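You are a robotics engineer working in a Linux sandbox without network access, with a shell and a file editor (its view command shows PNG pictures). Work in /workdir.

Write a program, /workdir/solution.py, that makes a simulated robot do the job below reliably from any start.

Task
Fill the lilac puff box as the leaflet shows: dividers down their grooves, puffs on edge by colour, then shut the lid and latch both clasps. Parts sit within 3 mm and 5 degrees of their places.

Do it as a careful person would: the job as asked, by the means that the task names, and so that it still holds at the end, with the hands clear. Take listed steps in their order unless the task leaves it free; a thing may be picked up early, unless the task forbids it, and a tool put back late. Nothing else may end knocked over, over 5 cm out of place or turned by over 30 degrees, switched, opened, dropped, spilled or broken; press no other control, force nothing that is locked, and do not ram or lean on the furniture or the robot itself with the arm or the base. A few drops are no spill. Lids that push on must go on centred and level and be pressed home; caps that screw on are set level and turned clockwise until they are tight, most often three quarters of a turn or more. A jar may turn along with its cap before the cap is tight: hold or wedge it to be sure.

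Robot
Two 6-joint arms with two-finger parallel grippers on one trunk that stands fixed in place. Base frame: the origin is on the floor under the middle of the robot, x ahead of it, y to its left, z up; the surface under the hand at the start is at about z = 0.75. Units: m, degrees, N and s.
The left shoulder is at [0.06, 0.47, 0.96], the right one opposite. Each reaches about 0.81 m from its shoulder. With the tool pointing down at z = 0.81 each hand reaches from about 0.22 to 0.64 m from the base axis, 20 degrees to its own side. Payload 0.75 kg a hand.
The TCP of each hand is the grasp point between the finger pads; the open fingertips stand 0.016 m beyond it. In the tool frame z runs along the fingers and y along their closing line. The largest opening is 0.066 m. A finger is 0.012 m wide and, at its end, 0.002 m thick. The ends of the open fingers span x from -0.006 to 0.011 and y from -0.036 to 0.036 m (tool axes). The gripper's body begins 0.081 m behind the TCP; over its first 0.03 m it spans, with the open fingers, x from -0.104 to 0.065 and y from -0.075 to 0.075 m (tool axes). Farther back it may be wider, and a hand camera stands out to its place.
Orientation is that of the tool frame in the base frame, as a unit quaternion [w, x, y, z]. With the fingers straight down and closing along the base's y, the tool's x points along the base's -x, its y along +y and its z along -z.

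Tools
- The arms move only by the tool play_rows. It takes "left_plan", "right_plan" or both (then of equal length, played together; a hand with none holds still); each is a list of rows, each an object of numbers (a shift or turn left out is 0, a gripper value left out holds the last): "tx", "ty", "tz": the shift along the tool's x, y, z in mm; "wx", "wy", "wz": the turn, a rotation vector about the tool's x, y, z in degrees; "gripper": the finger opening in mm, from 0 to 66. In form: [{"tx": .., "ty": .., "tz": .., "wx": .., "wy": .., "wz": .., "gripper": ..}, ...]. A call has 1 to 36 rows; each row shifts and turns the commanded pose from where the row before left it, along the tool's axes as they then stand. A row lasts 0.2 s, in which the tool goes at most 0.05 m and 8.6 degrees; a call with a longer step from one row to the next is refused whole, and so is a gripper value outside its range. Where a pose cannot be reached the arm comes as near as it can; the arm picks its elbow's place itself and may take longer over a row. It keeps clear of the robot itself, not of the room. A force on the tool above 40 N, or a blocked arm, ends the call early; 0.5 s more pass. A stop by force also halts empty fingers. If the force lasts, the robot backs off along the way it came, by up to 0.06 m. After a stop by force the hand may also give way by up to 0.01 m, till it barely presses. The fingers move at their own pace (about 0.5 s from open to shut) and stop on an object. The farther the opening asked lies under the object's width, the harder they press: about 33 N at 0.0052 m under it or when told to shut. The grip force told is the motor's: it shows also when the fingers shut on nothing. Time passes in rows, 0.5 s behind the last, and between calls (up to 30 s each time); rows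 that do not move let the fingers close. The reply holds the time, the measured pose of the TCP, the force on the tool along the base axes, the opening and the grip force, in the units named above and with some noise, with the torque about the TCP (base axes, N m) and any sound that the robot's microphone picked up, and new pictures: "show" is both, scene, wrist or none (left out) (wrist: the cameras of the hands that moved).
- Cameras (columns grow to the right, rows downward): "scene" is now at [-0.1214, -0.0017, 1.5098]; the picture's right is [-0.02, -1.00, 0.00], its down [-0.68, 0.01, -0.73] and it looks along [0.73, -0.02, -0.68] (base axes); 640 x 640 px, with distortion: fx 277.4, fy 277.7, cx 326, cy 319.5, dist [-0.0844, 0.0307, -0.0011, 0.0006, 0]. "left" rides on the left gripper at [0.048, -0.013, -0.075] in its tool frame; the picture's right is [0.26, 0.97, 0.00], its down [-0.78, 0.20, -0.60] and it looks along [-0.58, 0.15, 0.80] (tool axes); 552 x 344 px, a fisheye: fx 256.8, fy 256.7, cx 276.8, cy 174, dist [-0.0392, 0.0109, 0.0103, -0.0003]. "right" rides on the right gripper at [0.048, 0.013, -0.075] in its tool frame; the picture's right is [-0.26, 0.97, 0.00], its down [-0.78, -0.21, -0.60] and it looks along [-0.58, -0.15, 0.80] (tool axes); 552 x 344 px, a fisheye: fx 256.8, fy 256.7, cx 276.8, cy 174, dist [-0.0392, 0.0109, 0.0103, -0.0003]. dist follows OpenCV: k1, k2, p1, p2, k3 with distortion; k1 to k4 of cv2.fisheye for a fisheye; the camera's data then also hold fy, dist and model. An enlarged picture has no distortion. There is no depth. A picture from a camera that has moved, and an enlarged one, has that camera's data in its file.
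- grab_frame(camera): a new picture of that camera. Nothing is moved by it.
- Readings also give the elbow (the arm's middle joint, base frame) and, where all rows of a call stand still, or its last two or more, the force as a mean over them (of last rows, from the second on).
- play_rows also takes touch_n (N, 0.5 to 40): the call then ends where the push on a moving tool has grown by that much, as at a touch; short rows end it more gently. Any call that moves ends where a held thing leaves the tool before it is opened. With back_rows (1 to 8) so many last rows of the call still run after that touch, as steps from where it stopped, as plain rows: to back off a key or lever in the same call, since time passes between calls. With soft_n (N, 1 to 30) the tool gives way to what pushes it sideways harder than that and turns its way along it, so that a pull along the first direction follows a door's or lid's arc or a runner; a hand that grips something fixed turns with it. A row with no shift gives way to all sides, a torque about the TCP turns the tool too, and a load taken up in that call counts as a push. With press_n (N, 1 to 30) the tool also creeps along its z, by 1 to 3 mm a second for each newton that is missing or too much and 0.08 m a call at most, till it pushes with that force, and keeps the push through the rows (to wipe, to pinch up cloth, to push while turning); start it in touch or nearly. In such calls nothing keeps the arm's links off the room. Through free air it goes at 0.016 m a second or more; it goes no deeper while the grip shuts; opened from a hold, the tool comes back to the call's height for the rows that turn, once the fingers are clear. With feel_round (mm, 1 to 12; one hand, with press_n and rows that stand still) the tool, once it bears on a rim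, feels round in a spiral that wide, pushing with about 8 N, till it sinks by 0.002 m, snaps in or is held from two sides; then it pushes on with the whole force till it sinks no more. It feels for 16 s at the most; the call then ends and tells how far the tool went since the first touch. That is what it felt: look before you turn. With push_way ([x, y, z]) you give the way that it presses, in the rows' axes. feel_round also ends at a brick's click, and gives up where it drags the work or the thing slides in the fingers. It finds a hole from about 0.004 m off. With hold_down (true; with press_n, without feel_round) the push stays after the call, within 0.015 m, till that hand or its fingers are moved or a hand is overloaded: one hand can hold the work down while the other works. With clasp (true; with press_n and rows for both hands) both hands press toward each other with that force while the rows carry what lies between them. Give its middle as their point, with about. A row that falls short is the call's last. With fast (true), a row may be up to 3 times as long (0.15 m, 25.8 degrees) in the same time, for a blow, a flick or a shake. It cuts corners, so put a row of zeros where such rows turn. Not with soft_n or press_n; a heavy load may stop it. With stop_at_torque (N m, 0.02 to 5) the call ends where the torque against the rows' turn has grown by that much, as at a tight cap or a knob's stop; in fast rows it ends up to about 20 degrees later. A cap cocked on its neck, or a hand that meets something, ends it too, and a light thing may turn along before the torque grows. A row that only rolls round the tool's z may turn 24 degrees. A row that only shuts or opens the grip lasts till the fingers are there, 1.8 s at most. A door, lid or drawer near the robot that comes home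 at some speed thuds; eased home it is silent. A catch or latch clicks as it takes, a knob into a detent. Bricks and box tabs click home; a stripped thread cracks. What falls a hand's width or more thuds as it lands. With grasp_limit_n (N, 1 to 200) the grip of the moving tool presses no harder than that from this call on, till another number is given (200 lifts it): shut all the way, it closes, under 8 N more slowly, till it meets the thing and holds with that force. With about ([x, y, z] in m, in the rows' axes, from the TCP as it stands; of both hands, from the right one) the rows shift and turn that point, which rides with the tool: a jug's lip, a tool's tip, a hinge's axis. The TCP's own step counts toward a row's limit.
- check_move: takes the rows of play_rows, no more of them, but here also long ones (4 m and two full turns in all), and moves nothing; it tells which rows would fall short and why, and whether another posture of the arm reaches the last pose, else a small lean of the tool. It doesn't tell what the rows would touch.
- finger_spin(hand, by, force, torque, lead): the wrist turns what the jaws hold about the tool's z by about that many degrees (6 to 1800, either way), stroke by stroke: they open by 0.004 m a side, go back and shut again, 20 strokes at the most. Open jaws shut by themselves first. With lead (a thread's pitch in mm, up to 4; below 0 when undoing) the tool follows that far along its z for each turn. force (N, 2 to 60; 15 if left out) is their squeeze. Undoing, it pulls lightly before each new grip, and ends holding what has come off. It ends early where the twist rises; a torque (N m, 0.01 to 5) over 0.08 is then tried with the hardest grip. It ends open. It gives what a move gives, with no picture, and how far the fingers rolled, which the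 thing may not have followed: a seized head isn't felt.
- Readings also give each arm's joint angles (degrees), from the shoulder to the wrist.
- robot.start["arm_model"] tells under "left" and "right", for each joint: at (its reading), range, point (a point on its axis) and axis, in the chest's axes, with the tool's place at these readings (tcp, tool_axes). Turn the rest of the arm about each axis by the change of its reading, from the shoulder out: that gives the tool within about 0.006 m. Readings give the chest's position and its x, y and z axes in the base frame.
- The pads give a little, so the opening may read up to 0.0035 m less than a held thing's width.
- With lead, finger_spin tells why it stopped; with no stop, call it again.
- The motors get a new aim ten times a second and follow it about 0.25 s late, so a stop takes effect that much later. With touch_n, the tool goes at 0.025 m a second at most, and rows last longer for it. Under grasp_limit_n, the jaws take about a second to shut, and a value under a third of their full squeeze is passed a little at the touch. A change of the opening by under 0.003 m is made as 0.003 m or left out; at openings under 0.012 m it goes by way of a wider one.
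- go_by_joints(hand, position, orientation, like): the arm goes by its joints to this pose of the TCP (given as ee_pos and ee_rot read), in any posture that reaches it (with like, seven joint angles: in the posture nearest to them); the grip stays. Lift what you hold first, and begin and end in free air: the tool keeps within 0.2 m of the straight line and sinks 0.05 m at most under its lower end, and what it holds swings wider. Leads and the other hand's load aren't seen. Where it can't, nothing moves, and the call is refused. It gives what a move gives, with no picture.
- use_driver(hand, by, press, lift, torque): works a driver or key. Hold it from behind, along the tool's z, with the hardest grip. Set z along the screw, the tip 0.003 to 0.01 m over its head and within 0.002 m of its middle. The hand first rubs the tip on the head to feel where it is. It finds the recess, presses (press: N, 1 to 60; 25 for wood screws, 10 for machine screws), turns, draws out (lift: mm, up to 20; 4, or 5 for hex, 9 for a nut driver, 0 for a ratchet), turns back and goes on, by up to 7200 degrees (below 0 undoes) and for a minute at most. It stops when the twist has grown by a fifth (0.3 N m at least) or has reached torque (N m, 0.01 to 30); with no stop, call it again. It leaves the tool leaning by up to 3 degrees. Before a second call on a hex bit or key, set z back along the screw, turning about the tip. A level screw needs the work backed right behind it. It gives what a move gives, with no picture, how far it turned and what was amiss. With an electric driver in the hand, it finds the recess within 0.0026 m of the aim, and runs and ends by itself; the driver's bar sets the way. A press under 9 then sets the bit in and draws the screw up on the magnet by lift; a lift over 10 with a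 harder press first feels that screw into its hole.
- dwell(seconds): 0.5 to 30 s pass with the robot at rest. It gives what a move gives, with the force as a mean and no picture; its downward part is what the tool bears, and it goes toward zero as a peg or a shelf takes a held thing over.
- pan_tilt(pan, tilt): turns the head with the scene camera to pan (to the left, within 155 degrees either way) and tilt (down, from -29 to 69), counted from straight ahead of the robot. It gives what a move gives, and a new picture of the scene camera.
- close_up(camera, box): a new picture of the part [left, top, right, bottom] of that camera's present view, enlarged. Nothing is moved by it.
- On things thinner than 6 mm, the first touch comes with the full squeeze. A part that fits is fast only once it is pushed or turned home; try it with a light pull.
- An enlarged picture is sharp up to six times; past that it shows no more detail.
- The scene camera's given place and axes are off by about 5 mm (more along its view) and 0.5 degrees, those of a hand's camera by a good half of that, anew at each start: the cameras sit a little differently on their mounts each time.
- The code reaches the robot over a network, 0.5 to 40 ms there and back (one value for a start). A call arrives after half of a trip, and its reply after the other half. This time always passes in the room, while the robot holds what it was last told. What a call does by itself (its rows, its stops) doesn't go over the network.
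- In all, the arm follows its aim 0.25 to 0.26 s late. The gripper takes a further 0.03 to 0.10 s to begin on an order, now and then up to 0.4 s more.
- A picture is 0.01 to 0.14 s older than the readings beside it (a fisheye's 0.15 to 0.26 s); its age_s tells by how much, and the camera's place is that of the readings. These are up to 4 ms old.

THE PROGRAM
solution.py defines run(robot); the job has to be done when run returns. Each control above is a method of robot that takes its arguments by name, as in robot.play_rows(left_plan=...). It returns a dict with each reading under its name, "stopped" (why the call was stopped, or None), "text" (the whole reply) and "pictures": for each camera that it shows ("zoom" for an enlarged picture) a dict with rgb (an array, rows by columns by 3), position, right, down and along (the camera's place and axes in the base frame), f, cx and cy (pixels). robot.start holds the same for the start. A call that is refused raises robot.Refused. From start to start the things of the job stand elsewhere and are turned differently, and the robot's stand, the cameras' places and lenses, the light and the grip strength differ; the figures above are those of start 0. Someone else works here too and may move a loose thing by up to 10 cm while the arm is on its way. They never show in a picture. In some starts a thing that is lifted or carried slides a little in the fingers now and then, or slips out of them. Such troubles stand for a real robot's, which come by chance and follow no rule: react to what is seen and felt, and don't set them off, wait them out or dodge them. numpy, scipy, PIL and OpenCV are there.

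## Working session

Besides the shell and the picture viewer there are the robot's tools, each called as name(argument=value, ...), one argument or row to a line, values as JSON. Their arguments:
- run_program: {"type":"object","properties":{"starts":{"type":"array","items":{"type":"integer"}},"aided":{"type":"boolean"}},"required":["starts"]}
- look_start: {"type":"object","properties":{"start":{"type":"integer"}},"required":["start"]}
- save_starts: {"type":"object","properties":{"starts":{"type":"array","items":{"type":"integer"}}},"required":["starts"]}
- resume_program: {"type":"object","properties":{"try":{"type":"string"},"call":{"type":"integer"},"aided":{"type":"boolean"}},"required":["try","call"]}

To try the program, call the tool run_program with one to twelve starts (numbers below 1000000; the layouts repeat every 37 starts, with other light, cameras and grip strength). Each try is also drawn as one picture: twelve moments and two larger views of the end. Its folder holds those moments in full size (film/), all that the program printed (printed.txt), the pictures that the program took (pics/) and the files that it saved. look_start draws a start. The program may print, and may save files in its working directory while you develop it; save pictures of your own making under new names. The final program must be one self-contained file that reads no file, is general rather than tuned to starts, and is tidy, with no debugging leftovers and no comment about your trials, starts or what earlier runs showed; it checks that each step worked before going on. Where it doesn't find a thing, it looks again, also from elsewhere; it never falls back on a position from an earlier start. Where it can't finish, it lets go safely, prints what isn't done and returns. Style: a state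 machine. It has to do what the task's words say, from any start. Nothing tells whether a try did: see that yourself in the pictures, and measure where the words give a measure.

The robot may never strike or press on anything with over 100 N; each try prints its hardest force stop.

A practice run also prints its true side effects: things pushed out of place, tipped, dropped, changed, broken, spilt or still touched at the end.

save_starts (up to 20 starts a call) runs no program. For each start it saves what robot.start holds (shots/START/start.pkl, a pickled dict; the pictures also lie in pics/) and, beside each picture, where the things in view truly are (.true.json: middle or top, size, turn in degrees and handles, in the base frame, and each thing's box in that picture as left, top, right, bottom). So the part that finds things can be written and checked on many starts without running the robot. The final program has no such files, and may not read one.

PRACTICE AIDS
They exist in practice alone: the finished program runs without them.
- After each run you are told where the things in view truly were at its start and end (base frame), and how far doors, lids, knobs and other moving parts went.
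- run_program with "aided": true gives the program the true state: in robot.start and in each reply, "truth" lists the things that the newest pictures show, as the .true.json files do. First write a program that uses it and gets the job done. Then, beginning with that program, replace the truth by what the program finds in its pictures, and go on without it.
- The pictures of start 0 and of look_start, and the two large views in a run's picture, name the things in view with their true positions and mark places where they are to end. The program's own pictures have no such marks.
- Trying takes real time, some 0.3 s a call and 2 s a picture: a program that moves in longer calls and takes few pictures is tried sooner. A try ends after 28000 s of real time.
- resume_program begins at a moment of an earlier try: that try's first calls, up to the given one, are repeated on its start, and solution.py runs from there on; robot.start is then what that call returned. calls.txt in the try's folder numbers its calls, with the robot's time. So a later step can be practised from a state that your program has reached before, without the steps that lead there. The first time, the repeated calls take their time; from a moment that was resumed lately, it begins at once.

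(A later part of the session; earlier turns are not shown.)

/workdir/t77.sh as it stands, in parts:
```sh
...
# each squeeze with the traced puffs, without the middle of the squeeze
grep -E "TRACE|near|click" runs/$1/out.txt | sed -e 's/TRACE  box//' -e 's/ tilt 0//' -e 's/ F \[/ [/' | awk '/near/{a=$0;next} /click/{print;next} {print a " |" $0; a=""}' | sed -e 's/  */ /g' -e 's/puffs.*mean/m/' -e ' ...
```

run_program(
  starts=[605,609,600,13,18,26,14,25,27,505],
  aided=true,
)

```text
start 605: the program ran to its end; ended at 1017 s after 772 calls; force stops 0; side effects: none; picture: runs/078_start605/film.png
truly, at the start (base frame, m): lilac puff box middle [0.269, 0.054, 0.779], turned -80.0 degrees; divider middle [0.378, 0.47, 0.785], turned -91.0 degrees; divider middle [0.377, 0.432, 0.785], turned -91.0 degrees; divider middle [0.376, 0.394, 0.785], turned -91.0 degrees; divider middle [0.376, 0.356, 0.785], turned -91.0 degrees; divider middle [0.375, 0.318, 0.785], turned -91.0 degrees; brown cushion puff middle [0.368, -0.144, 0.785], turned -4.0 degrees; brown cushion puff middle [0.437, -0.306, 0.785], turned -4.0 degrees; purple cushion puff middle [0.281, -0.243, 0.785], turned -4.0 degrees; purple cushion puff middle [0.444, -0.202, 0.785], turned -4.0 degrees; pink cushion puff middle [0.357, -0.3, 0.785], turned -4.0 degrees; pink cushion puff middle [0.288, -0.139, 0.785], turned -4.0 degrees; yellow cushion puff middle [0.364, -0.196, 0.785], turned -4.0 degrees; yellow cushion puff middle [0.44, -0.254, 0.785], turned -4.0 degrees; green cushion puff middle [0.284, -0.191, 0.785], turned -4.0 degrees; green cushion puff middle [0.36, -0.248, 0.785], turned -4.0 degrees
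truly, at the end (base frame, m): lilac puff box middle [0.306, 0.047, 0.779], turned -94.0 degrees; divider middle [0.315, 0.134, 0.781], turned -94.0 degrees; divider middle [0.312, 0.09, 0.781], turned -94.0 degrees; divider middle [0.308, 0.048, 0.781], turned -94.0 degrees; divider middle [0.305, 0.004, 0.781], turned -94.0 degrees; divider middle [0.301, -0.039, 0.781], turned -94.0 degrees; brown cushion puff middle [0.315, 0.148, 0.781], turned -5.0 degrees; brown cushion puff middle [0.316, 0.166, 0.781], turned -4.0 degrees; purple cushion puff middle [0.312, 0.104, 0.781], turned -4.0 degrees; purple cushion puff middle [0.313, 0.122, 0.781], turned -4.0 degrees; pink cushion puff middle [0.311, 0.061, 0.781], turned -5.0 degrees; pink cushion puff middle [0.311, 0.079, 0.781], turned -4.0 degrees; yellow cushion puff middle [0.308, 0.034, 0.781], turned -4.0 degrees; yellow cushion puff middle [0.307, 0.016, 0.781], turned -4.0 degrees; green cushion puff middle [0.305, -0.008, 0.781], turned -4.0 degrees; green cushion puff middle [0.303, -0.026, 0.781], turned -4.0 degrees
ROOM [39.4 -3.5  0. ] [  0.    0.  -11.7] 48.811964742466074 20.978944631742777
Done: the box is filled, shut and latched.
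Done score: n 15 worst P8 2.4 P5 1.9 P0 1.8 yaw 1

start 609: the program ran to its end; ended at 1570 s after 1006 calls; force stops 0; side effects: pb blue puff0 on the floor; picture: runs/078_start609/film.png
truly, at the start (base frame, m): lilac puff box middle [0.432, 0.078, 0.779], turned -89.0 degrees; divider middle [0.503, 0.449, 0.785], turned -82.0 degrees; divider middle [0.508, 0.411, 0.785], turned -82.0 degrees; divider middle [0.514, 0.374, 0.785], turned -82.0 degrees; divider middle [0.519, 0.336, 0.785], turned -82.0 degrees; divider middle [0.524, 0.298, 0.785], turned -82.0 degrees; brown cushion puff middle [0.509, -0.133, 0.785], turned 6.0 degrees; brown cushion puff middle [0.604, -0.28, 0.785], turned 6.0 degrees; purple cushion puff middle [0.44, -0.245, 0.785], turned 6.0 degrees; purple cushion puff middle [0.594, -0.177, 0.785], turned 6.0 degrees; pink cushion puff middle [0.524, -0.288, 0.785], turned 6.0 degrees; pink cushion puff middle [0.429, -0.141, 0.785], turned 6.0 degrees; yellow cushion puff middle [0.514, -0.185, 0.785], turned 6.0 degrees; yellow cushion puff middle [0.599, -0.228, 0.785], turned 6.0 degrees; green cushion puff middle [0.434, -0.193, 0.785], turned 6.0 degrees; green cushion puff middle [0.519, -0.237, 0.785], turned 6.0 degrees
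truly, at the end (base frame, m): lilac puff box middle [0.423, 0.087, 0.779], turned -89.0 degrees; divider middle [0.424, 0.174, 0.781], turned -89.0 degrees; divider middle [0.424, 0.13, 0.781], turned -89.0 degrees; divider middle [0.426, 0.086, 0.781], turned -89.0 degrees; divider middle [0.427, 0.043, 0.781], turned -89.0 degrees; divider middle [0.429, 0.0, 0.781], turned -89.0 degrees; brown cushion puff middle [0.423, 0.187, 0.781], turned 1.0 degrees; brown cushion puff middle [0.421, 0.204, 0.781], turned 1.0 degrees; purple cushion puff middle [0.425, 0.144, 0.781], turned 1.0 degrees; purple cushion puff middle [0.423, 0.162, 0.781], turned 2.0 degrees; pink cushion puff middle [0.426, 0.118, 0.781], turned 1.0 degrees; pink cushion puff middle [0.426, 0.099, 0.781], turned 1.0 degrees; yellow cushion puff middle [0.426, 0.056, 0.781], turned 0.0 degrees; yellow cushion puff middle [0.425, 0.073, 0.781], turned 0.0 degrees; green cushion puff middle [0.427, 0.03, 0.78], turned 1.0 degrees; green cushion puff middle [0.427, 0.013, 0.78], turned 1.0 degrees
Trouble: the box is not where it was
Trouble: the blue puff has left the fingers
Trouble: the offered puff does not show
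Trouble: the offered puff does not show
Trouble: the offered puff does not show
Trouble: the offered puff does not show
Trouble: the offered puff does not show
Trouble: the offered puff does not show
Trouble: the offered puff does not show
Trouble: the offered puff does not show
Trouble: the offered puff does not show
Trouble: the offered puff does not show
Trouble: the offered puff does not show
Trouble: the offered puff does not show
Trouble: the offered puff does not show
Trouble: the offered puff does not show
Trouble: the offered puff does not show
Trouble: the offered puff does not show
Trouble: the blue puff has left the fingers
Giving up: seeking a blue puff has failed 7 times
Not done: 3 puffs to set in place, 1 lid to shut, 2 clasps to latch
Done score: n 15 worst P0 1.8 P4 1.6 P9 1.5 yaw 2

start 600: the program ran to its end; ended at 1340 s after 1026 calls; force stops 0; side effects: none; picture: runs/078_start600/film.png
truly, at the start (base frame, m): lilac puff box middle [0.377, 0.058, 0.779], turned -78.0 degrees; divider middle [0.372, 0.454, 0.785], turned -114.0 degrees; divider middle [0.357, 0.419, 0.785], turned -114.0 degrees; divider middle [0.341, 0.385, 0.785], turned -114.0 degrees; divider middle [0.326, 0.35, 0.785], turned -114.0 degrees; divider middle [0.311, 0.315, 0.785], turned -114.0 degrees; brown cushion puff middle [0.341, -0.198, 0.785], turned 3.0 degrees; brown cushion puff middle [0.429, -0.349, 0.785], turned 3.0 degrees; purple cushion puff middle [0.266, -0.305, 0.785], turned 3.0 degrees; purple cushion puff middle [0.424, -0.246, 0.785], turned 3.0 degrees; pink cushion puff middle [0.349, -0.353, 0.785], turned 3.0 degrees; pink cushion puff middle [0.261, -0.202, 0.785], turned 3.0 degrees; yellow cushion puff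 middle [0.344, -0.249, 0.785], turned 3.0 degrees; yellow cushion puff middle [0.426, -0.297, 0.785], turned 3.0 degrees; green cushion puff middle [0.264, -0.253, 0.785], turned 3.0 degrees; green cushion puff middle [0.346, -0.301, 0.785], turned 3.0 degrees
truly, at the end (base frame, m): lilac puff box middle [0.37, 0.068, 0.779], turned -73.0 degrees; divider middle [0.347, 0.153, 0.781], turned -73.0 degrees; divider middle [0.359, 0.111, 0.781], turned -73.0 degrees; divider middle [0.372, 0.069, 0.781], turned -73.0 degrees; divider middle [0.385, 0.028, 0.781], turned -73.0 degrees; divider middle [0.398, -0.014, 0.781], turned -73.0 degrees; brown cushion puff middle [0.342, 0.166, 0.781], turned 17.0 degrees; brown cushion puff middle [0.337, 0.183, 0.781], turned 17.0 degrees; purple cushion puff middle [0.355, 0.124, 0.781], turned 17.0 degrees; purple cushion puff middle [0.35, 0.141, 0.781], turned 17.0 degrees; pink cushion puff middle [0.369, 0.082, 0.781], turned 17.0 degrees; pink cushion puff middle [0.364, 0.099, 0.781], turned -163.0 degrees; yellow cushion puff middle [0.376, 0.058, 0.781], turned 17.0 degrees; yellow cushion puff middle [0.381, 0.04, 0.781], turned 17.0 degrees; green cushion puff middle [0.388, 0.014, 0.781], turned 18.0 degrees; green cushion puff middle [0.393, -0.002, 0.781], turned 17.0 degrees
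Done: the box is filled, shut and latched.
Done score: n 15 worst P6 1.6 P4 1.2 D4 1.1 yaw 1

start 13: the program ran to its end; ended at 2417 s after 1646 calls; force stops 0; side effects: none; picture: runs/078_start13/film.png
truly, at the start (base frame, m): lilac puff box middle [0.269, 0.054, 0.779], turned -80.0 degrees; divider middle [0.378, 0.47, 0.785], turned -91.0 degrees; divider middle [0.377, 0.432, 0.785], turned -91.0 degrees; divider middle [0.376, 0.394, 0.785], turned -91.0 degrees; divider middle [0.376, 0.356, 0.785], turned -91.0 degrees; divider middle [0.375, 0.318, 0.785], turned -91.0 degrees; brown cushion puff middle [0.368, -0.144, 0.785], turned -4.0 degrees; brown cushion puff middle [0.437, -0.306, 0.785], turned -4.0 degrees; purple cushion puff middle [0.281, -0.243, 0.785], turned -4.0 degrees; purple cushion puff middle [0.444, -0.202, 0.785], turned -4.0 degrees; pink cushion puff middle [0.357, -0.3, 0.785], turned -4.0 degrees; pink cushion puff middle [0.288, -0.139, 0.785], turned -4.0 degrees; yellow cushion puff middle [0.364, -0.196, 0.785], turned -4.0 degrees; yellow cushion puff middle [0.44, -0.254, 0.785], turned -4.0 degrees; green cushion puff middle [0.284, -0.191, 0.785], turned -4.0 degrees; green cushion puff middle [0.36, -0.248, 0.785], turned -4.0 degrees
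truly, at the end (base frame, m): lilac puff box middle [0.307, 0.044, 0.779], turned -94.0 degrees; divider middle [0.315, 0.132, 0.781], turned -94.0 degrees; divider middle [0.312, 0.088, 0.781], turned -94.0 degrees; divider middle [0.31, 0.044, 0.781], turned -94.0 degrees; divider middle [0.306, 0.001, 0.781], turned -94.0 degrees; divider middle [0.303, -0.043, 0.781], turned -94.0 degrees; brown cushion puff middle [0.316, 0.144, 0.781], turned -4.0 degrees; brown cushion puff middle [0.318, 0.162, 0.781], turned -4.0 degrees; purple cushion puff middle [0.314, 0.101, 0.781], turned -4.0 degrees; purple cushion puff middle [0.315, 0.119, 0.781], turned 176.0 degrees; pink cushion puff middle [0.311, 0.057, 0.781], turned -4.0 degrees; pink cushion puff middle [0.312, 0.076, 0.781], turned -4.0 degrees; yellow cushion puff middle [0.308, 0.032, 0.781], turned -4.0 degrees; yellow cushion puff middle [0.308, 0.013, 0.781], turned -3.0 degrees; green cushion puff middle [0.306, -0.012, 0.781], turned -4.0 degrees; green cushion puff middle [0.305, -0.03, 0.781], turned 176.0 degrees
ROOM [37.8 -9.2  0. ] [  0.    0.  -10.9] 48.02736467046059 19.275659492513107
Trouble: the yellow puff has left the fingers
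Trouble: the blue puff has left the fingers
Trouble: the blue puff has left the fingers
Trouble: the offered puff does not show
Done: the box is filled, shut and latched.
Done score: n 15 worst P4 1.4 P8 1.2 P9 1.1 yaw 1

start 18: the program ran to its end; ended at 1224 s after 944 calls; force stops 0; side effects: none; picture: runs/078_start18/film.png
truly, at the start (base frame, m): lilac puff box middle [0.318, 0.045, 0.779], turned -64.0 degrees; divider middle [0.359, 0.423, 0.785], turned -68.0 degrees; divider middle [0.373, 0.388, 0.785], turned -68.0 degrees; divider middle [0.388, 0.353, 0.785], turned -68.0 degrees; divider middle [0.402, 0.318, 0.785], turned -68.0 degrees; divider middle [0.416, 0.282, 0.785], turned -68.0 degrees; brown cushion puff middle [0.368, -0.183, 0.785], turned -15.0 degrees; brown cushion puff middle [0.405, -0.355, 0.785], turned -15.0 degrees; purple cushion puff middle [0.264, -0.263, 0.785], turned -15.0 degrees; purple cushion puff middle [0.432, -0.254, 0.785], turned -15.0 degrees; pink cushion puff middle [0.328, -0.334, 0.785], turned -15.0 degrees; pink cushion puff middle [0.291, -0.162, 0.785], turned -15.0 degrees; yellow cushion puff middle [0.355, -0.233, 0.785], turned -15.0 degrees; yellow cushion puff middle [0.418, -0.304, 0.785], turned -15.0 degrees; green cushion puff middle [0.277, -0.213, 0.785], turned -15.0 degrees; green cushion puff middle [0.341, -0.284, 0.785], turned -15.0 degrees
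truly, at the end (base frame, m): lilac puff box middle [0.341, 0.062, 0.779], turned -73.0 degrees; divider middle [0.318, 0.146, 0.781], turned -73.0 degrees; divider middle [0.331, 0.105, 0.781], turned -73.0 degrees; divider middle [0.344, 0.063, 0.781], turned -73.0 degrees; divider middle [0.356, 0.021, 0.781], turned -73.0 degrees; divider middle [0.369, -0.02, 0.781], turned -73.0 degrees; brown cushion puff middle [0.314, 0.159, 0.781], turned 17.0 degrees; brown cushion puff middle [0.308, 0.176, 0.781], turned 17.0 degrees; purple cushion puff middle [0.327, 0.118, 0.781], turned 17.0 degrees; purple cushion puff middle [0.322, 0.134, 0.781], turned 17.0 degrees; pink cushion puff middle [0.34, 0.076, 0.781], turned 17.0 degrees; pink cushion puff middle [0.335, 0.091, 0.781], turned 17.0 degrees; yellow cushion puff middle [0.346, 0.05, 0.781], turned 17.0 degrees; yellow cushion puff middle [0.352, 0.033, 0.781], turned 17.0 degrees; green cushion puff middle [0.36, 0.007, 0.781], turned 17.0 degrees; green cushion puff middle [0.366, -0.008, 0.781], turned 17.0 degrees
ROOM [37.  -8.8  0. ] [  0.    0.  -16.4] 17.021189509040077 8.902506729250833
Done: the box is filled, shut and latched.
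Done score: n 15 worst P4 1.5 D4 1.4 P9 1.2 yaw 0

start 26: the program ran to its end; ended at 1008 s after 808 calls; force stops 0; side effects: none; picture: runs/078_start26/film.png
truly, at the start (base frame, m): lilac puff box middle [0.352, -0.03, 0.779], turned -76.0 degrees; divider middle [0.432, 0.37, 0.785], turned -88.0 degrees; divider middle [0.433, 0.332, 0.785], turned -88.0 degrees; divider middle [0.434, 0.294, 0.785], turned -88.0 degrees; divider middle [0.435, 0.256, 0.785], turned -88.0 degrees; divider middle [0.436, 0.218, 0.785], turned -88.0 degrees; brown cushion puff middle [0.353, -0.267, 0.785], turned 21.0 degrees; brown cushion puff middle [0.483, -0.385, 0.785], turned 21.0 degrees; purple cushion puff middle [0.315, -0.393, 0.785], turned 21.0 degrees; purple cushion puff middle [0.446, -0.287, 0.785], turned 21.0 degrees; pink cushion puff middle [0.408, -0.413, 0.785], turned 21.0 degrees; pink cushion puff middle [0.278, -0.295, 0.785], turned 21.0 degrees; yellow cushion puff middle [0.371, -0.316, 0.785], turned 21.0 degrees; yellow cushion puff middle [0.465, -0.336, 0.785], turned 21.0 degrees; green cushion puff middle [0.297, -0.344, 0.785], turned 21.0 degrees; green cushion puff middle [0.39, -0.364, 0.785], turned 21.0 degrees
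truly, at the end (base frame, m): lilac puff box middle [0.342, -0.01, 0.779], turned -71.0 degrees; divider middle [0.316, 0.073, 0.781], turned -71.0 degrees; divider middle [0.331, 0.032, 0.781], turned -71.0 degrees; divider middle [0.344, -0.01, 0.781], turned -71.0 degrees; divider middle [0.359, -0.05, 0.781], turned -71.0 degrees; divider middle [0.373, -0.092, 0.781], turned -71.0 degrees; brown cushion puff middle [0.308, 0.103, 0.781], turned 19.0 degrees; brown cushion puff middle [0.312, 0.087, 0.781], turned 19.0 degrees; purple cushion puff middle [0.321, 0.062, 0.781], turned 19.0 degrees; purple cushion puff middle [0.327, 0.046, 0.781], turned 19.0 degrees; pink cushion puff middle [0.34, 0.003, 0.781], turned 20.0 degrees; pink cushion puff middle [0.336, 0.02, 0.781], turned 18.0 degrees; yellow cushion puff middle [0.349, -0.021, 0.781], turned 19.0 degrees; yellow cushion puff middle [0.354, -0.038, 0.781], turned 19.0 degrees; green cushion puff middle [0.362, -0.063, 0.781], turned 19.0 degrees; green cushion puff middle [0.368, -0.08, 0.781], turned 19.0 degrees
Done: the box is filled, shut and latched.
Done score: n 15 worst P0 2.5 P3 1.9 P4 1.8 yaw 1

start 14: the program ran to its end; ended at 1126 s after 826 calls; force stops 0; side effects: none; picture: runs/078_start14/film.png
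truly, at the start (base frame, m): lilac puff box middle [0.491, 0.094, 0.779], turned -77.0 degrees; divider middle [0.484, 0.466, 0.785], turned -64.0 degrees; divider middle [0.501, 0.432, 0.785], turned -64.0 degrees; divider middle [0.518, 0.398, 0.785], turned -64.0 degrees; divider middle [0.535, 0.364, 0.785], turned -64.0 degrees; divider middle [0.551, 0.33, 0.785], turned -64.0 degrees; brown cushion puff middle [0.425, -0.115, 0.785], turned 4.0 degrees; brown cushion puff middle [0.516, -0.265, 0.785], turned 4.0 degrees; purple cushion puff middle [0.353, -0.224, 0.785], turned 4.0 degrees; purple cushion puff middle [0.509, -0.161, 0.785], turned 4.0 degrees; pink cushion puff middle [0.436, -0.271, 0.785], turned 4.0 degrees; pink cushion puff middle [0.345, -0.121, 0.785], turned 4.0 degrees; yellow cushion puff middle [0.429, -0.167, 0.785], turned 4.0 degrees; yellow cushion puff middle [0.512, -0.213, 0.785], turned 4.0 degrees; green cushion puff middle [0.349, -0.172, 0.785], turned 4.0 degrees; green cushion puff middle [0.432, -0.219, 0.785], turned 4.0 degrees
truly, at the end (base frame, m): lilac puff box middle [0.485, 0.086, 0.779], turned -82.0 degrees; divider middle [0.475, 0.173, 0.781], turned -82.0 degrees; divider middle [0.481, 0.129, 0.781], turned -82.0 degrees; divider middle [0.487, 0.087, 0.781], turned -82.0 degrees; divider middle [0.495, 0.043, 0.781], turned -82.0 degrees; divider middle [0.501, 0.0, 0.781], turned -82.0 degrees; brown cushion puff middle [0.473, 0.187, 0.781], turned 8.0 degrees; brown cushion puff middle [0.471, 0.203, 0.781], turned 8.0 degrees; purple cushion puff middle [0.48, 0.144, 0.781], turned 8.0 degrees; purple cushion puff middle [0.476, 0.16, 0.781], turned 8.0 degrees; pink cushion puff middle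 [0.485, 0.118, 0.781], turned 8.0 degrees; pink cushion puff middle [0.486, 0.099, 0.781], turned 8.0 degrees; yellow cushion puff middle [0.492, 0.057, 0.781], turned 8.0 degrees; yellow cushion puff middle [0.49, 0.074, 0.781], turned 8.0 degrees; green cushion puff middle [0.498, 0.013, 0.781], turned 8.0 degrees; green cushion puff middle [0.496, 0.03, 0.781], turned 8.0 degrees
Done: the box is filled, shut and latched.
Done score: n 15 worst P4 2.6 P0 1.8 P3 1.7 yaw 1

start 25: the program ran to its end; ended at 1302 s after 989 calls; force stops 0; side effects: none; picture: runs/078_start25/film.png
truly, at the start (base frame, m): lilac puff box middle [0.518, 0.149, 0.779], turned -84.0 degrees; divider middle [0.556, 0.535, 0.785], turned -115.0 degrees; divider middle [0.54, 0.501, 0.785], turned -115.0 degrees; divider middle [0.524, 0.467, 0.785], turned -115.0 degrees; divider middle [0.508, 0.432, 0.785], turned -115.0 degrees; divider middle [0.492, 0.398, 0.785], turned -115.0 degrees; brown cushion puff middle [0.476, -0.066, 0.785], turned -5.0 degrees; brown cushion puff middle [0.541, -0.229, 0.785], turned -5.0 degrees; purple cushion puff middle [0.386, -0.162, 0.785], turned -5.0 degrees; purple cushion puff middle [0.551, -0.125, 0.785], turned -5.0 degrees; pink cushion puff middle [0.461, -0.221, 0.785], turned -5.0 degrees; pink cushion puff middle [0.396, -0.058, 0.785], turned -5.0 degrees; yellow cushion puff middle [0.471, -0.117, 0.785], turned -5.0 degrees; yellow cushion puff middle [0.546, -0.177, 0.785], turned -5.0 degrees; green cushion puff middle [0.391, -0.11, 0.785], turned -5.0 degrees; green cushion puff middle [0.466, -0.169, 0.785], turned -5.0 degrees
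truly, at the end (base frame, m): lilac puff box middle [0.512, 0.142, 0.779], turned -87.0 degrees; divider middle [0.511, 0.229, 0.781], turned -87.0 degrees; divider middle [0.512, 0.185, 0.781], turned -87.0 degrees; divider middle [0.514, 0.142, 0.781], turned -88.0 degrees; divider middle [0.516, 0.098, 0.781], turned -87.0 degrees; divider middle [0.519, 0.054, 0.781], turned -87.0 degrees; brown cushion puff middle [0.509, 0.242, 0.781], turned 3.0 degrees; brown cushion puff middle [0.509, 0.26, 0.781], turned 2.0 degrees; purple cushion puff middle [0.512, 0.199, 0.781], turned 2.0 degrees; purple cushion puff middle [0.511, 0.217, 0.781], turned 3.0 degrees; pink cushion puff middle [0.513, 0.172, 0.781], turned 2.0 degrees; pink cushion puff middle [0.515, 0.155, 0.781], turned 3.0 degrees; yellow cushion puff middle [0.515, 0.112, 0.781], turned 2.0 degrees; yellow cushion puff middle [0.515, 0.129, 0.781], turned 2.0 degrees; green cushion puff middle [0.519, 0.066, 0.781], turned 3.0 degrees; green cushion puff middle [0.516, 0.085, 0.781], turned 2.0 degrees
Done: the box is filled, shut and latched.
Done score: n 15 worst P9 1.8 P5 1.4 D0 1.1 yaw 1

start 27: the program ran to its end; ended at 2195 s after 1545 calls; force stops 0; side effects: none; picture: runs/078_start27/film.png
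truly, at the start (base frame, m): lilac puff box middle [0.479, 0.048, 0.779], turned -67.0 degrees; divider middle [0.508, 0.426, 0.785], turned -96.0 degrees; divider middle [0.503, 0.388, 0.785], turned -96.0 degrees; divider middle [0.499, 0.351, 0.785], turned -96.0 degrees; divider middle [0.495, 0.313, 0.785], turned -96.0 degrees; divider middle [0.491, 0.275, 0.785], turned -96.0 degrees; brown cushion puff middle [0.461, -0.193, 0.785], turned -9.0 degrees; brown cushion puff middle [0.515, -0.359, 0.785], turned -9.0 degrees; purple cushion puff middle [0.365, -0.283, 0.785], turned -9.0 degrees; purple cushion puff middle [0.532, -0.257, 0.785], turned -9.0 degrees; pink cushion puff middle [0.436, -0.347, 0.785], turned -9.0 degrees; pink cushion puff middle [0.382, -0.18, 0.785], turned -9.0 degrees; yellow cushion puff middle [0.453, -0.244, 0.785], turned -9.0 degrees; yellow cushion puff middle [0.523, -0.308, 0.785], turned -9.0 degrees; green cushion puff middle [0.374, -0.232, 0.785], turned -9.0 degrees; green cushion puff middle [0.444, -0.296, 0.785], turned -9.0 degrees
truly, at the end (base frame, m): lilac puff box middle [0.484, 0.053, 0.779], turned -72.0 degrees; divider middle [0.46, 0.136, 0.781], turned -72.0 degrees; divider middle [0.473, 0.094, 0.781], turned -72.0 degrees; divider middle [0.487, 0.053, 0.781], turned -72.0 degrees; divider middle [0.5, 0.012, 0.781], turned -72.0 degrees; divider middle [0.513, -0.03, 0.781], turned -72.0 degrees; brown cushion puff middle [0.455, 0.149, 0.781], turned 18.0 degrees; brown cushion puff middle [0.451, 0.166, 0.781], turned 18.0 degrees; purple cushion puff middle [0.469, 0.107, 0.781], turned 18.0 degrees; purple cushion puff middle [0.464, 0.124, 0.781], turned 18.0 degrees; pink cushion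 puff middle [0.484, 0.066, 0.781], turned -163.0 degrees; pink cushion puff middle [0.477, 0.082, 0.781], turned 18.0 degrees; yellow cushion puff middle [0.493, 0.042, 0.781], turned -163.0 degrees; yellow cushion puff middle [0.497, 0.025, 0.781], turned -162.0 degrees; green cushion puff middle [0.505, -0.001, 0.781], turned 17.0 degrees; green cushion puff middle [0.51, -0.017, 0.781], turned 18.0 degrees
Done: the box is filled, shut and latched.
Done score: n 15 worst P6 3.0 P5 1.8 P7 1.7 yaw 1

start 505: the program ran to its end; ended at 1723 s after 1238 calls; force stops 0; side effects: none; picture: runs/078_start505/film.png
truly, at the start (base frame, m): lilac puff box middle [0.373, 0.09, 0.779], turned -79.0 degrees; divider middle [0.384, 0.438, 0.785], turned -89.0 degrees; divider middle [0.384, 0.4, 0.785], turned -89.0 degrees; divider middle [0.384, 0.362, 0.785], turned -89.0 degrees; divider middle [0.385, 0.324, 0.785], turned -89.0 degrees; divider middle [0.385, 0.286, 0.785], turned -89.0 degrees; brown cushion puff middle [0.419, -0.157, 0.785], turned -15.0 degrees; brown cushion puff middle [0.457, -0.329, 0.785], turned -15.0 degrees; purple cushion puff middle [0.315, -0.237, 0.785], turned -15.0 degrees; purple cushion puff middle [0.483, -0.228, 0.785], turned -15.0 degrees; pink cushion puff middle [0.379, -0.308, 0.785], turned -15.0 degrees; pink cushion puff middle [0.342, -0.137, 0.785], turned -15.0 degrees; yellow cushion puff middle [0.406, -0.208, 0.785], turned -15.0 degrees; yellow cushion puff middle [0.47, -0.278, 0.785], turned -15.0 degrees; green cushion puff middle [0.329, -0.187, 0.785], turned -15.0 degrees; green cushion puff middle [0.393, -0.258, 0.785], turned -15.0 degrees
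truly, at the end (base frame, m): lilac puff box middle [0.373, 0.103, 0.779], turned -74.0 degrees; divider middle [0.351, 0.187, 0.781], turned -74.0 degrees; divider middle [0.363, 0.145, 0.781], turned -74.0 degrees; divider middle [0.376, 0.103, 0.781], turned -74.0 degrees; divider middle [0.387, 0.061, 0.781], turned -74.0 degrees; divider middle [0.399, 0.02, 0.781], turned -74.0 degrees; brown cushion puff middle [0.347, 0.201, 0.781], turned 16.0 degrees; brown cushion puff middle [0.342, 0.218, 0.781], turned 16.0 degrees; purple cushion puff middle [0.359, 0.16, 0.781], turned 16.0 degrees; purple cushion puff middle [0.354, 0.176, 0.781], turned 16.0 degrees; pink cushion puff middle [0.367, 0.134, 0.781], turned 16.0 degrees; pink cushion puff middle [0.372, 0.117, 0.781], turned 16.0 degrees; yellow cushion puff middle [0.383, 0.072, 0.781], turned 16.0 degrees; yellow cushion puff middle [0.379, 0.091, 0.781], turned 16.0 degrees; green cushion puff middle [0.392, 0.049, 0.781], turned 16.0 degrees; green cushion puff middle [0.395, 0.03, 0.781], turned 16.0 degrees
Done: the box is filled, shut and latched.
Done score: n 15 worst P7 1.9 P3 1.7 P9 1.7 yaw 0
```

```bash
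cd /workdir; grep -n "Trouble" runs/078_start609/out.txt | head -5; awk '/Trouble: the blue puff has left/{n++} n==1' runs/078_start609/out.txt | head -70 | cut -c1-170
```

```text
395:Trouble: the box is not where it was
463:Trouble: the blue puff has left the fingers
487:Trouble: the offered puff does not show
496:Trouble: the offered puff does not show
506:Trouble: the offered puff does not show
Trouble: the blue puff has left the fingers
STATE regroup call 718 t 1004 goal 10
STATE find_puff call 721 t 1007 goal 10
  179 r tray ok  s 0.77 n 81 b 0.75 moved [-0.6  1.9  0.6] tip [-55.8 126.4 184.4] [  9.7  17.7 -66.6]
  179    spot blue puff s 0.93 n 51 [  2.  -29.7 -87.2] [ 38.3  85.  127.8]
    stray [  22.9 -187.9   22.9] [ 39.1  87.1 128.8] [-0.01 -0.37  0.93]
  180 r tray ok  s 0.82 n 71 b 0.77 moved [ 3.1 -1.8 -0.5] tip [ 11.6 118.1 152.3] [ 1.5 -9.6 13.5]
  180    spot blue puff s 0.89 n 49 [-0.9  1.1 -1.2] [-6.8  2.   5.1]
    stray [  22.9 -189.8   17.5] [ 39.7  79.3 137.9] [-0.   -0.5   0.86]
STATE pick_puff call 727 t 1018 goal 10
    grip 4.3 63.2 [  22.7 -189.5   13.6] [ 2.9  2.2 84. ] entry [ 0.   -0.   -3.93]
  181 r tray ok  s 0.84 n 31 b 0.78 moved [-1.1 -0.9 -0.1] tip [-45.6 117.5  47.6] [ 2.7  1.6 79.8]
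  181    spot blue puff s 0.51 n 35 [-3.1  0.8 -1.1] [-34.3  -0.6  14.9]
    stray [  24.  -195.5   25.5] [ 42.5  30.1 160.4] [-0.1  -0.92  0.39]
    grip 4.2 62.5 [  24.1 -195.7   21.6] [-1.2 -0.7 84.4] entry [  0.     0.   -13.66]
  182 r tray ok  s 0.84 n 36 b 0.78 moved [-0.4  0.  -0.1] tip [-48.5 113.2  66.8] [-1.1 -0.8 80.2]
  182    spot blue puff s 0.54 n 38 [-2.4 -5.5 -4.4] [-1.4 -0.1 -4.3]
    stray [  23.2 -194.6   25.4] [ 40.4  29.1 156.4] [-0.17 -0.9   0.4 ]
    reached [-0.9 -0.6  0.2] [ 0.1 -0.   0.2]
    width 0.0441
  183    spot blue puff s 0.44 n 31 False
STATE pass_puff call 745 t 1051 goal 10
  184    held NO 0.42 s 0.64 n 35 by [0. 0. 0.] [0. 0. 0.] at [  23.3 -194.   126.1] [ -0.3  35.8 170.7]
  185    spot blue puff s 0.25 n 14 False
Trouble: the offered puff does not show
STATE regroup call 751 t 1064 goal 10
STATE survey call 754 t 1069 goal 10
  survey tray [ 509.9 -214.   750. ] [0.  0.  5.5]
  survey box [427.3  84.6 750. ] [0.  0.  1.4]
  survey rack [512.5 373.7 750. ] [0.  0.  7.2]
STATE pass_puff call 758 t 1081 goal 10
  186    held NO 0.43 s 0.20 n 9 by [0. 0. 0.] [0. 0. 0.] at [-196.8 -633.9  256.7] [18.2 17.  87.1]
  187    spot blue puff s 0.17 n 11 False
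Trouble: the offered puff does not show
STATE regroup call 764 t 1096 goal 10
STATE survey call 767 t 1100 goal 10
  survey tray [ 508.4 -215.1  750. ] [0.  0.  5.5]
  survey box [425.9  83.5 750. ] [0.  0.  1.4]
  survey rack [511.4 373.1 750. ] [0.  0.  7.2]
STATE pass_puff call 771 t 1110 goal 10
  188    held NO 0.40 s 0.22 n 11 by [0. 0. 0.] [0. 0. 0.] at [-199.9 -628.2  254.7] [19.2 18.7 86.8]
  189    spot blue puff s 0.49 n 22 [ -6.6  -7.  -10.9] [-54.6  -3.4 -10.6]
  190    spot blue puff s 0.22 n 15 False
Trouble: the offered puff does not show
STATE regroup call 779 t 1129 goal 10
STATE survey call 782 t 1133 goal 10
  survey tray [ 511.1 -213.4  750. ] [0.  0.  5.5]
  survey box [427.9  85.4 750. ] [0.  0.  1.4]
  survey rack [513.8 374.5 750. ] [0.  0.  7.2]
STATE pass_puff call 786 t 1145 goal 10
  191    held NO 0.42 s 0.18 n 9 by [0. 0. 0.] [0. 0. 0.] at [-199.7 -631.1  255.8] [19.4 18.6 86.6]
  192    spot blue puff s 0.34 n 20 False
Trouble: the offered puff does not show
STATE regroup call 792 t 1160 goal 10
STATE survey call 795 t 1164 goal 10
  survey tray [ 509.8 -214.1  750. ] [0.  0.  5.5]
  survey box [427.2  84.5 750. ] [0.  0.  1.4]
  survey rack [512.4 373.8 750. ] [0.  0.  7.2]
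STATE pass_puff call 799 t 1174 goal 10
  193    held NO 0.43 s 0.20 n 10 by [0. 0. 0.] [0. 0. 0.] at [-201.4 -632.4  253.3] [19.5 18.6 86.8]
  194    spot blue puff s 0.53 n 29 [-10.4  -6.3 -12.9] [-52.6   5.6  33.6]
  195    spot blue puff s 0.12 n 8 False
Trouble: the offered puff does not show
STATE regroup call 807 t 1194 goal 10
STATE survey call 810 t 1199 goal 10
  survey tray [ 508.4 -214.8  750. ] [0.  0.  5.5]
  survey box [425.2  83.6 750. ] [0.  0.  1.5]
  survey rack [511.3 373.2 750. ] [0.  0.  7.2]
STATE pass_puff call 814 t 1210 goal 10
  196    held NO 0.44 s 0.22 n 11 by [0. 0. 0.] [0. 0. 0.] at [-198.7 -629.4  253.8] [19.5 18.6 86.7]
```

```bash
cd /workdir && python t91.py 078 | cut -c1-200 | grep -v "^ *[01] .*\]$"; for s in 605 14 26 27 505; do echo $s; grep -E "TRACE (shut_lid|latch|finish)" runs/078_start$s/out.txt | sed -e 's/ tilt 0//' -e 's/779.//' | cut -c7-150 | sed -n '1p;2p;$p'; done
```

```text
078_start13
    0 left 10 6.4 ['0.0734'] CLICK lim 22 S 19 near -59.7>-58.3 z 50.9 far -3.3>-2.7 M 0.33 Fmax 33 box x: sq 0 clk 0 rel 1 end 1 y -0 -1 0 -1 0 0 0 0 0 0 1
    1 right 10 7. ['0.0756'] CLICK lim 26 S 22 near -59.1>-58.6 z 51.1 far -4.4>-4.1 M 0.24 Fmax 34 box x: sq 0 clk 0 rel 1 end 1 y -1 1 0 1 0 0 -1 -1 0 -1 -1
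078_start14
    0 left 10 1.0 ['0.0741'] CLICK lim 18 S 15 near -58.0>-56.8 z 49.3 far -2.6>-1.9 M 0.37 Fmax 33 box x: sq 1 clk 1 rel 1 end 1 y -0 -1 0 0 -2 0 0 0 1 1 0
    1 right 10 1. ['0.0742'] CLICK lim 20 S 22 near -58.7>-57.8 z 50.8 far -3.4>-3.0 M 0.25 Fmax 36 box x: sq -0 clk 0 rel -0 end -0 y -1 0 0 0 0 0 0 0 0 0 0
078_start18
    0 left 10 1.0 ['0.0769'] CLICK lim 26 S 23 near -58.9>-57.6 z 49.2 far -4.9>-5.5 M 0.49 Fmax 33 box x: sq 0 clk -0 rel -0 end -0 y -0 0 0 0 1 0 0 0 0 1 0
    1 right 10 1. ['0.0751'] CLICK lim 24 S 21 near -57.6>-57.0 z 49.1 far -4.2>-4.2 M 0.36 Fmax 37 box x: sq -1 clk 0 rel 0 end 0 y 0 0 0 0 0 1 0 0 0 0 1
078_start25
    0 left 10 1.0 ['0.0737'] CLICK lim 22 S 20 near -58.9>-58.1 z 48.5 far -4.1>-3.3 M 0.31 Fmax 35 box x: sq -0 clk -0 rel -0 end -0 y -0 2 1 1 0 1 0 1 0 -1 0
    1 left 10 1.0 ['0.0766'] CLICK lim 18 S 15 near -58.5>-58.2 z 49.9 far -4.0>-3.4 M 0.21 Fmax 35 box x: sq 0 clk 1 rel 1 end 1 y -0 -1 -1 -1 1 -1 0 -1 0 0 -1
078_start26
    0 left 10 1.0 ['0.0761'] CLICK lim 26 S 20 near -60.4>-58.7 z 50.4 far -5.3>-5.8 M 0.39 Fmax 34 box x: sq 0 clk 0 rel 0 end 0 y 1 0 0 0 0 0 0 0 -1 0 0
    1 right 10 1. ['0.0754'] CLICK lim 24 S 18 near -59.2>-57.7 z 49.0 far -5.7>-4.4 M 0.61 Fmax 35 box x: sq 0 clk 0 rel 0 end 0 y 0 2 0 2 1 1 0 1 0 0 1
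078_start27
    0 left 10 1.0 ['0.0733'] CLICK lim 24 S 23 near -59.3>-58.7 z 49.2 far -3.3>-3.9 M 0.58 Fmax 34 box x: sq -0 clk -0 rel 0 end 0 y 1 -1 -1 -1 0 0 -1 0 0 -1 -1
    1 right 10 1. ['0.0759'] CLICK lim 20 S 17 near -58.6>-58.0 z 48.5 far -3.8>-3.1 M 0.50 Fmax 37 box x: sq -2 clk 0 rel 0 end 0 y 0 0 1 1 0 0 0 0 0 -1 0
078_start505
    0 left 10 1.0 ['0.0759'] CLICK lim 28 S 31 near -59.4>-58.1 z 50.4 far -3.9>-9.0 M 0.50 Fmax 34 box x: sq 0 clk 0 rel 2 end 2 y 1 -2 0 -1 -1 0 -1 1 0 -1 0
    1 right 10 1. ['0.0757'] CLICK lim 20 S 17 near -56.3>-55.9 z 51.1 far -2.5>-1.4 M 0.21 Fmax 33 box x: sq 1 clk 1 rel 2 end 2 y 2 0 0 0 0 0 0 0 0 -1 0
078_start600
    0 left 10 1.0 ['0.0772'] CLICK lim 26 S 27 near -60.8>-58.6 z 51.1 far -6.3>-9.8 M 0.42 Fmax 33 box x: sq -0 clk -1 rel -1 end -1 y 0 0 0 0 1 0 0 2 0 1 1
    1 right 10 1. ['0.0741'] CLICK lim 22 S 18 near -59.5>-58.4 z 50.6 far -4.1>-3.6 M 0.45 Fmax 35 box x: sq 0 clk 1 rel 1 end 1 y -0 -1 0 -1 -1 -1 0 -1 0 -1 -1
078_start605
    0 left 10 8.8 ['0.0734'] CLICK lim 24 S 25 near -60.1>-58.6 z 50.3 far -4.0>-4.8 M 0.62 Fmax 34 box x: sq 0 clk 0 rel 0 end 0 y 0 1 1 1 0 0 0 1 0 1 0
    1 right 10 10 ['0.0749'] CLICK lim 28 S 25 near -59.2>-58.3 z 51.8 far -5.7>-8.0 M 0.32 Fmax 33 box x: sq 0 clk 0 rel -0 end 1 y -1 -1 -1 -1 0 0 0 -1 0 -1 0
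078_start609
605
shut_lid box [302.  59. ] -0.0 div 0.9 puffs -0 -0 -0 1 1 3 2 2 2 2 mean 1.2 Y -0 0 -0 -1 1 0 1 -1 2 1
latch box [305.  48. ] -4.8 div -0.1 puffs -2 -2 -1 -1 0 2 1 2 2 1 mean 0.2 Y -0 0 -0 -1 1 0 1 -1 2 2
finish box [306.  47. ] -4.6 div 0.1 puffs -2 -1 -1 -1 0 2 1 1 1 1 mean 0.2 Y 0 -0 -0 -0 1 1 -0 -1 2 1
14
shut_lid box [480.  99. ] 12.9 div 0.2 puffs 1 0 -1 1 2 1 0 0 0 -1 0 mean 0.4
latch box [484.  87. ] 8.7 div 0.8 puffs 2 0 0 1 3 1 1 0 0 -0 mean 0.6 Y -1 0 -0 1 1 -1 0 1 0 1
finish box [485.  86. ] 8.7 div 0.7 puffs 2 1 0 2 3 1 1 0 0 -0 mean 1.0 Y -1 0 -0 1 1 -0 1 1 0 1
26
shut_lid box [347. -26. ] 14.2 div 0.3 puffs 1 -0 0 1 1 0 -0 1 -1 -1 mean 0.1 Y -1 -0 0 -0 -1 -0 1 0 1 1
latch box [342. -11. ] 18.8 div 0.6 puffs 1 1 0 1 1 0 0 1 0 -1 mean 0.4 Y -1 -0 0 1 0 -1 0 1 1 0
finish box [342. -10. ] 19.0 div 0.6 puffs 3 1 2 2 2 0 1 0 -0 -0 mean 1.0 Y -1 1 0 1 -0 0 1 1 1 0
27
shut_lid box [476.  60. ] 22.0 div 0.7 puffs 0 -0 1 0 0 3 3 2 2 2 mean 1.3 Y -0 -1 -1 -1 -0 -1 0 1 -0 1
latch box [484.  52. ] 17.5 div 0.7 puffs 2 0 1 0 0 3 3 2 2 2 mean 1.5 Y -0 0 -1 0 0 -1 0 0 -0 0
finish box [484.  53. ] 17.8 div 0.4 puffs 1 -0 1 0 0 2 3 2 1 1 mean 1.1 Y -0 -0 -0 -0 -0 -0 1 1 0 1
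505
shut_lid box [370.  85. ] 10.8 div 0.7 puffs 0 1 1 1 2 2 2 1 3 -0 mean 1.2 Y 0 0 0 2 1 1 1 -1 1 -1
latch box [370. 100. ] 15.6 div 0.5 puffs 0 1 1 1 1 2 0 0 3 -1 mean 0.9 Y 1 0 1 2 1 1 1 -2 0 -1
finish box [373. 103. ] 16.0 div 0.1 puffs -0 -0 -0 0 1 1 0 -1 1 -1 mean 0.1 Y 1 1 1 2 1 1 0 -1 0 -1
```

```bash
cd /workdir && cat mont.py | head -20; python - <<'E'
import cv2,numpy as np
d='runs/078_start609/'
ims=[cv2.resize(cv2.imread(d+'d%03d.jpg'%k),(420,420)) for k in (179,180,181,182,183,184,185,189,190)]
cv2.imwrite('v/a.png',np.vstack([np.hstack(ims[i:i+3]) for i in (0,3,6)]))
E
awk '/Trouble: the blue puff has left/{n++} n==2' runs/078_start609/out.txt | head -12 | cut -c1-170; grep -B12 "Trouble: the blue puff has left" runs/078_start609/out.txt | cut -c1-150
```

```text
import sys,cv2,numpy as np
def mont(files,out,cols=2,scale=1.0,gain=1.0,label=True):
    ims=[]
    for f in files:
        im=cv2.imread(f) if isinstance(f,str) else f
        if scale!=1: im=cv2.resize(im,None,fx=scale,fy=scale,interpolation=cv2.INTER_AREA if scale<1 else cv2.INTER_CUBIC)
        im=np.clip(im.astype(float)*gain,0,255).astype(np.uint8)
        if label and isinstance(f,str): cv2.putText(im,f.split('/')[-1][:-4],(3,12),0,0.45,(0,0,255),1)
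        ims.append(im)
    h=max(i.shape[0] for i in ims); w=max(i.shape[1] for i in ims)
    rows=(len(ims)+cols-1)//cols
    M=np.zeros((rows*h,cols*w,3),np.uint8)
    for k,im in enumerate(ims):
        M[k//cols*h:k//cols*h+im.shape[0],k%cols*w:k%cols*w+im.shape[1]]=im
    cv2.imwrite(out,M)
if __name__=='__main__':
    mont(sys.argv[5:],sys.argv[1],int(sys.argv[2]),float(sys.argv[3]),float(sys.argv[4]))
Trouble: the blue puff has left the fingers
STATE regroup call 956 t 1525 goal 10
STATE survey call 959 t 1528 goal 10
  survey tray [ 508.6 -215.2  750. ] [0.  0.  5.5]
  survey box [426.3  83.5 750. ] [0.  0.  1.4]
  survey rack [511.4 373.  750. ] [0.  0.  7.2]
STATE find_puff call 961 t 1530 goal 10
  218 r tray NO  s 0.00 n 0 b 0.50 moved [0. 0. 0.] tip [-293.5 -325.6  190.2] [  4.5  19.8 -25.7]
  218    spot blue puff s 0.22 n 13 False
    stray False False
STATE scan_table call 964 t 1534 goal 10
    scan []
AT right 9 [-0.6 -0.3  7.8] [ 0.4  0.5 -0.4]
  176 r box ok  s 0.61 n 69 b 0.39 moved [0.4 0.6 0. ] tip [ -2.2 -75.   90. ] [  1.8 -16.1  -0.3]
  176    spot green puff s 0.82 n 62 [ 0.   0.3 -0.8] [-1.2 -0.   0.4]
SEEN right 8 [-1.  -0.1  0. ] [ 0.2 -0.  -0. ]
  176    spot green puff s 0.83 n 63 [-0.9  0.3 -0.6] [-0.  -0.  -0.3]
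SEEN right 9 [-1.4  0.3  0. ] [-0.  -0.  -0.3]
STATE fetch_puff call 707 t 987 goal 9
  177 r tray ok  s 0.85 n 93 b 0.73 moved [-3.8  2.8 -0.4] tip [-71.6 -79.5 123.2] [ 0.4 -2.   0.1]
  178 r tray ok  s 0.81 n 79 b 0.69 moved [ 4.2 -2.1  0.4] tip [-80.8 -79.   78.1] [-0.4 -2.6  0.1]
  178    spot blue puff s 0.88 n 67 [ 0.2  0.2 -0.2] [ 0.6  0.  -0. ]
STATE seat_puff call 715 t 998 goal 10
  stopped stopped in row 8 (right hand): the held thing left the tool; the commanded pose is now the measured one
Trouble: the blue puff has left the fingers
--
STATE survey call 940 t 1485 goal 10
  survey tray [ 511.1 -213.4  750. ] [0.  0.  5.5]
  survey box [428.   85.3 750. ] [0.  0.  1.4]
  survey rack [513.7 374.3 750. ] [0.  0.  7.2]
STATE pass_puff call 944 t 1495 goal 10
  216    held ok s 0.77 n 33 by [ 1.1 -5.7 -7.2] [ -8.3   0.  -11.3] at [-195.7 -628.7  245.3] [10.7 13.5 76.6]
  217    spot blue puff s 0.24 n 17 False
Trouble: the offered puff does not show
STATE regroup call 950 t 1510 goal 10
STATE survey call 953 t 1515 goal 10
  heard thud, thud
  stopped stopped in row 20 (right hand): the held thing left the tool; the commanded pose is now the measured one
Trouble: the blue puff has left the fingers
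```

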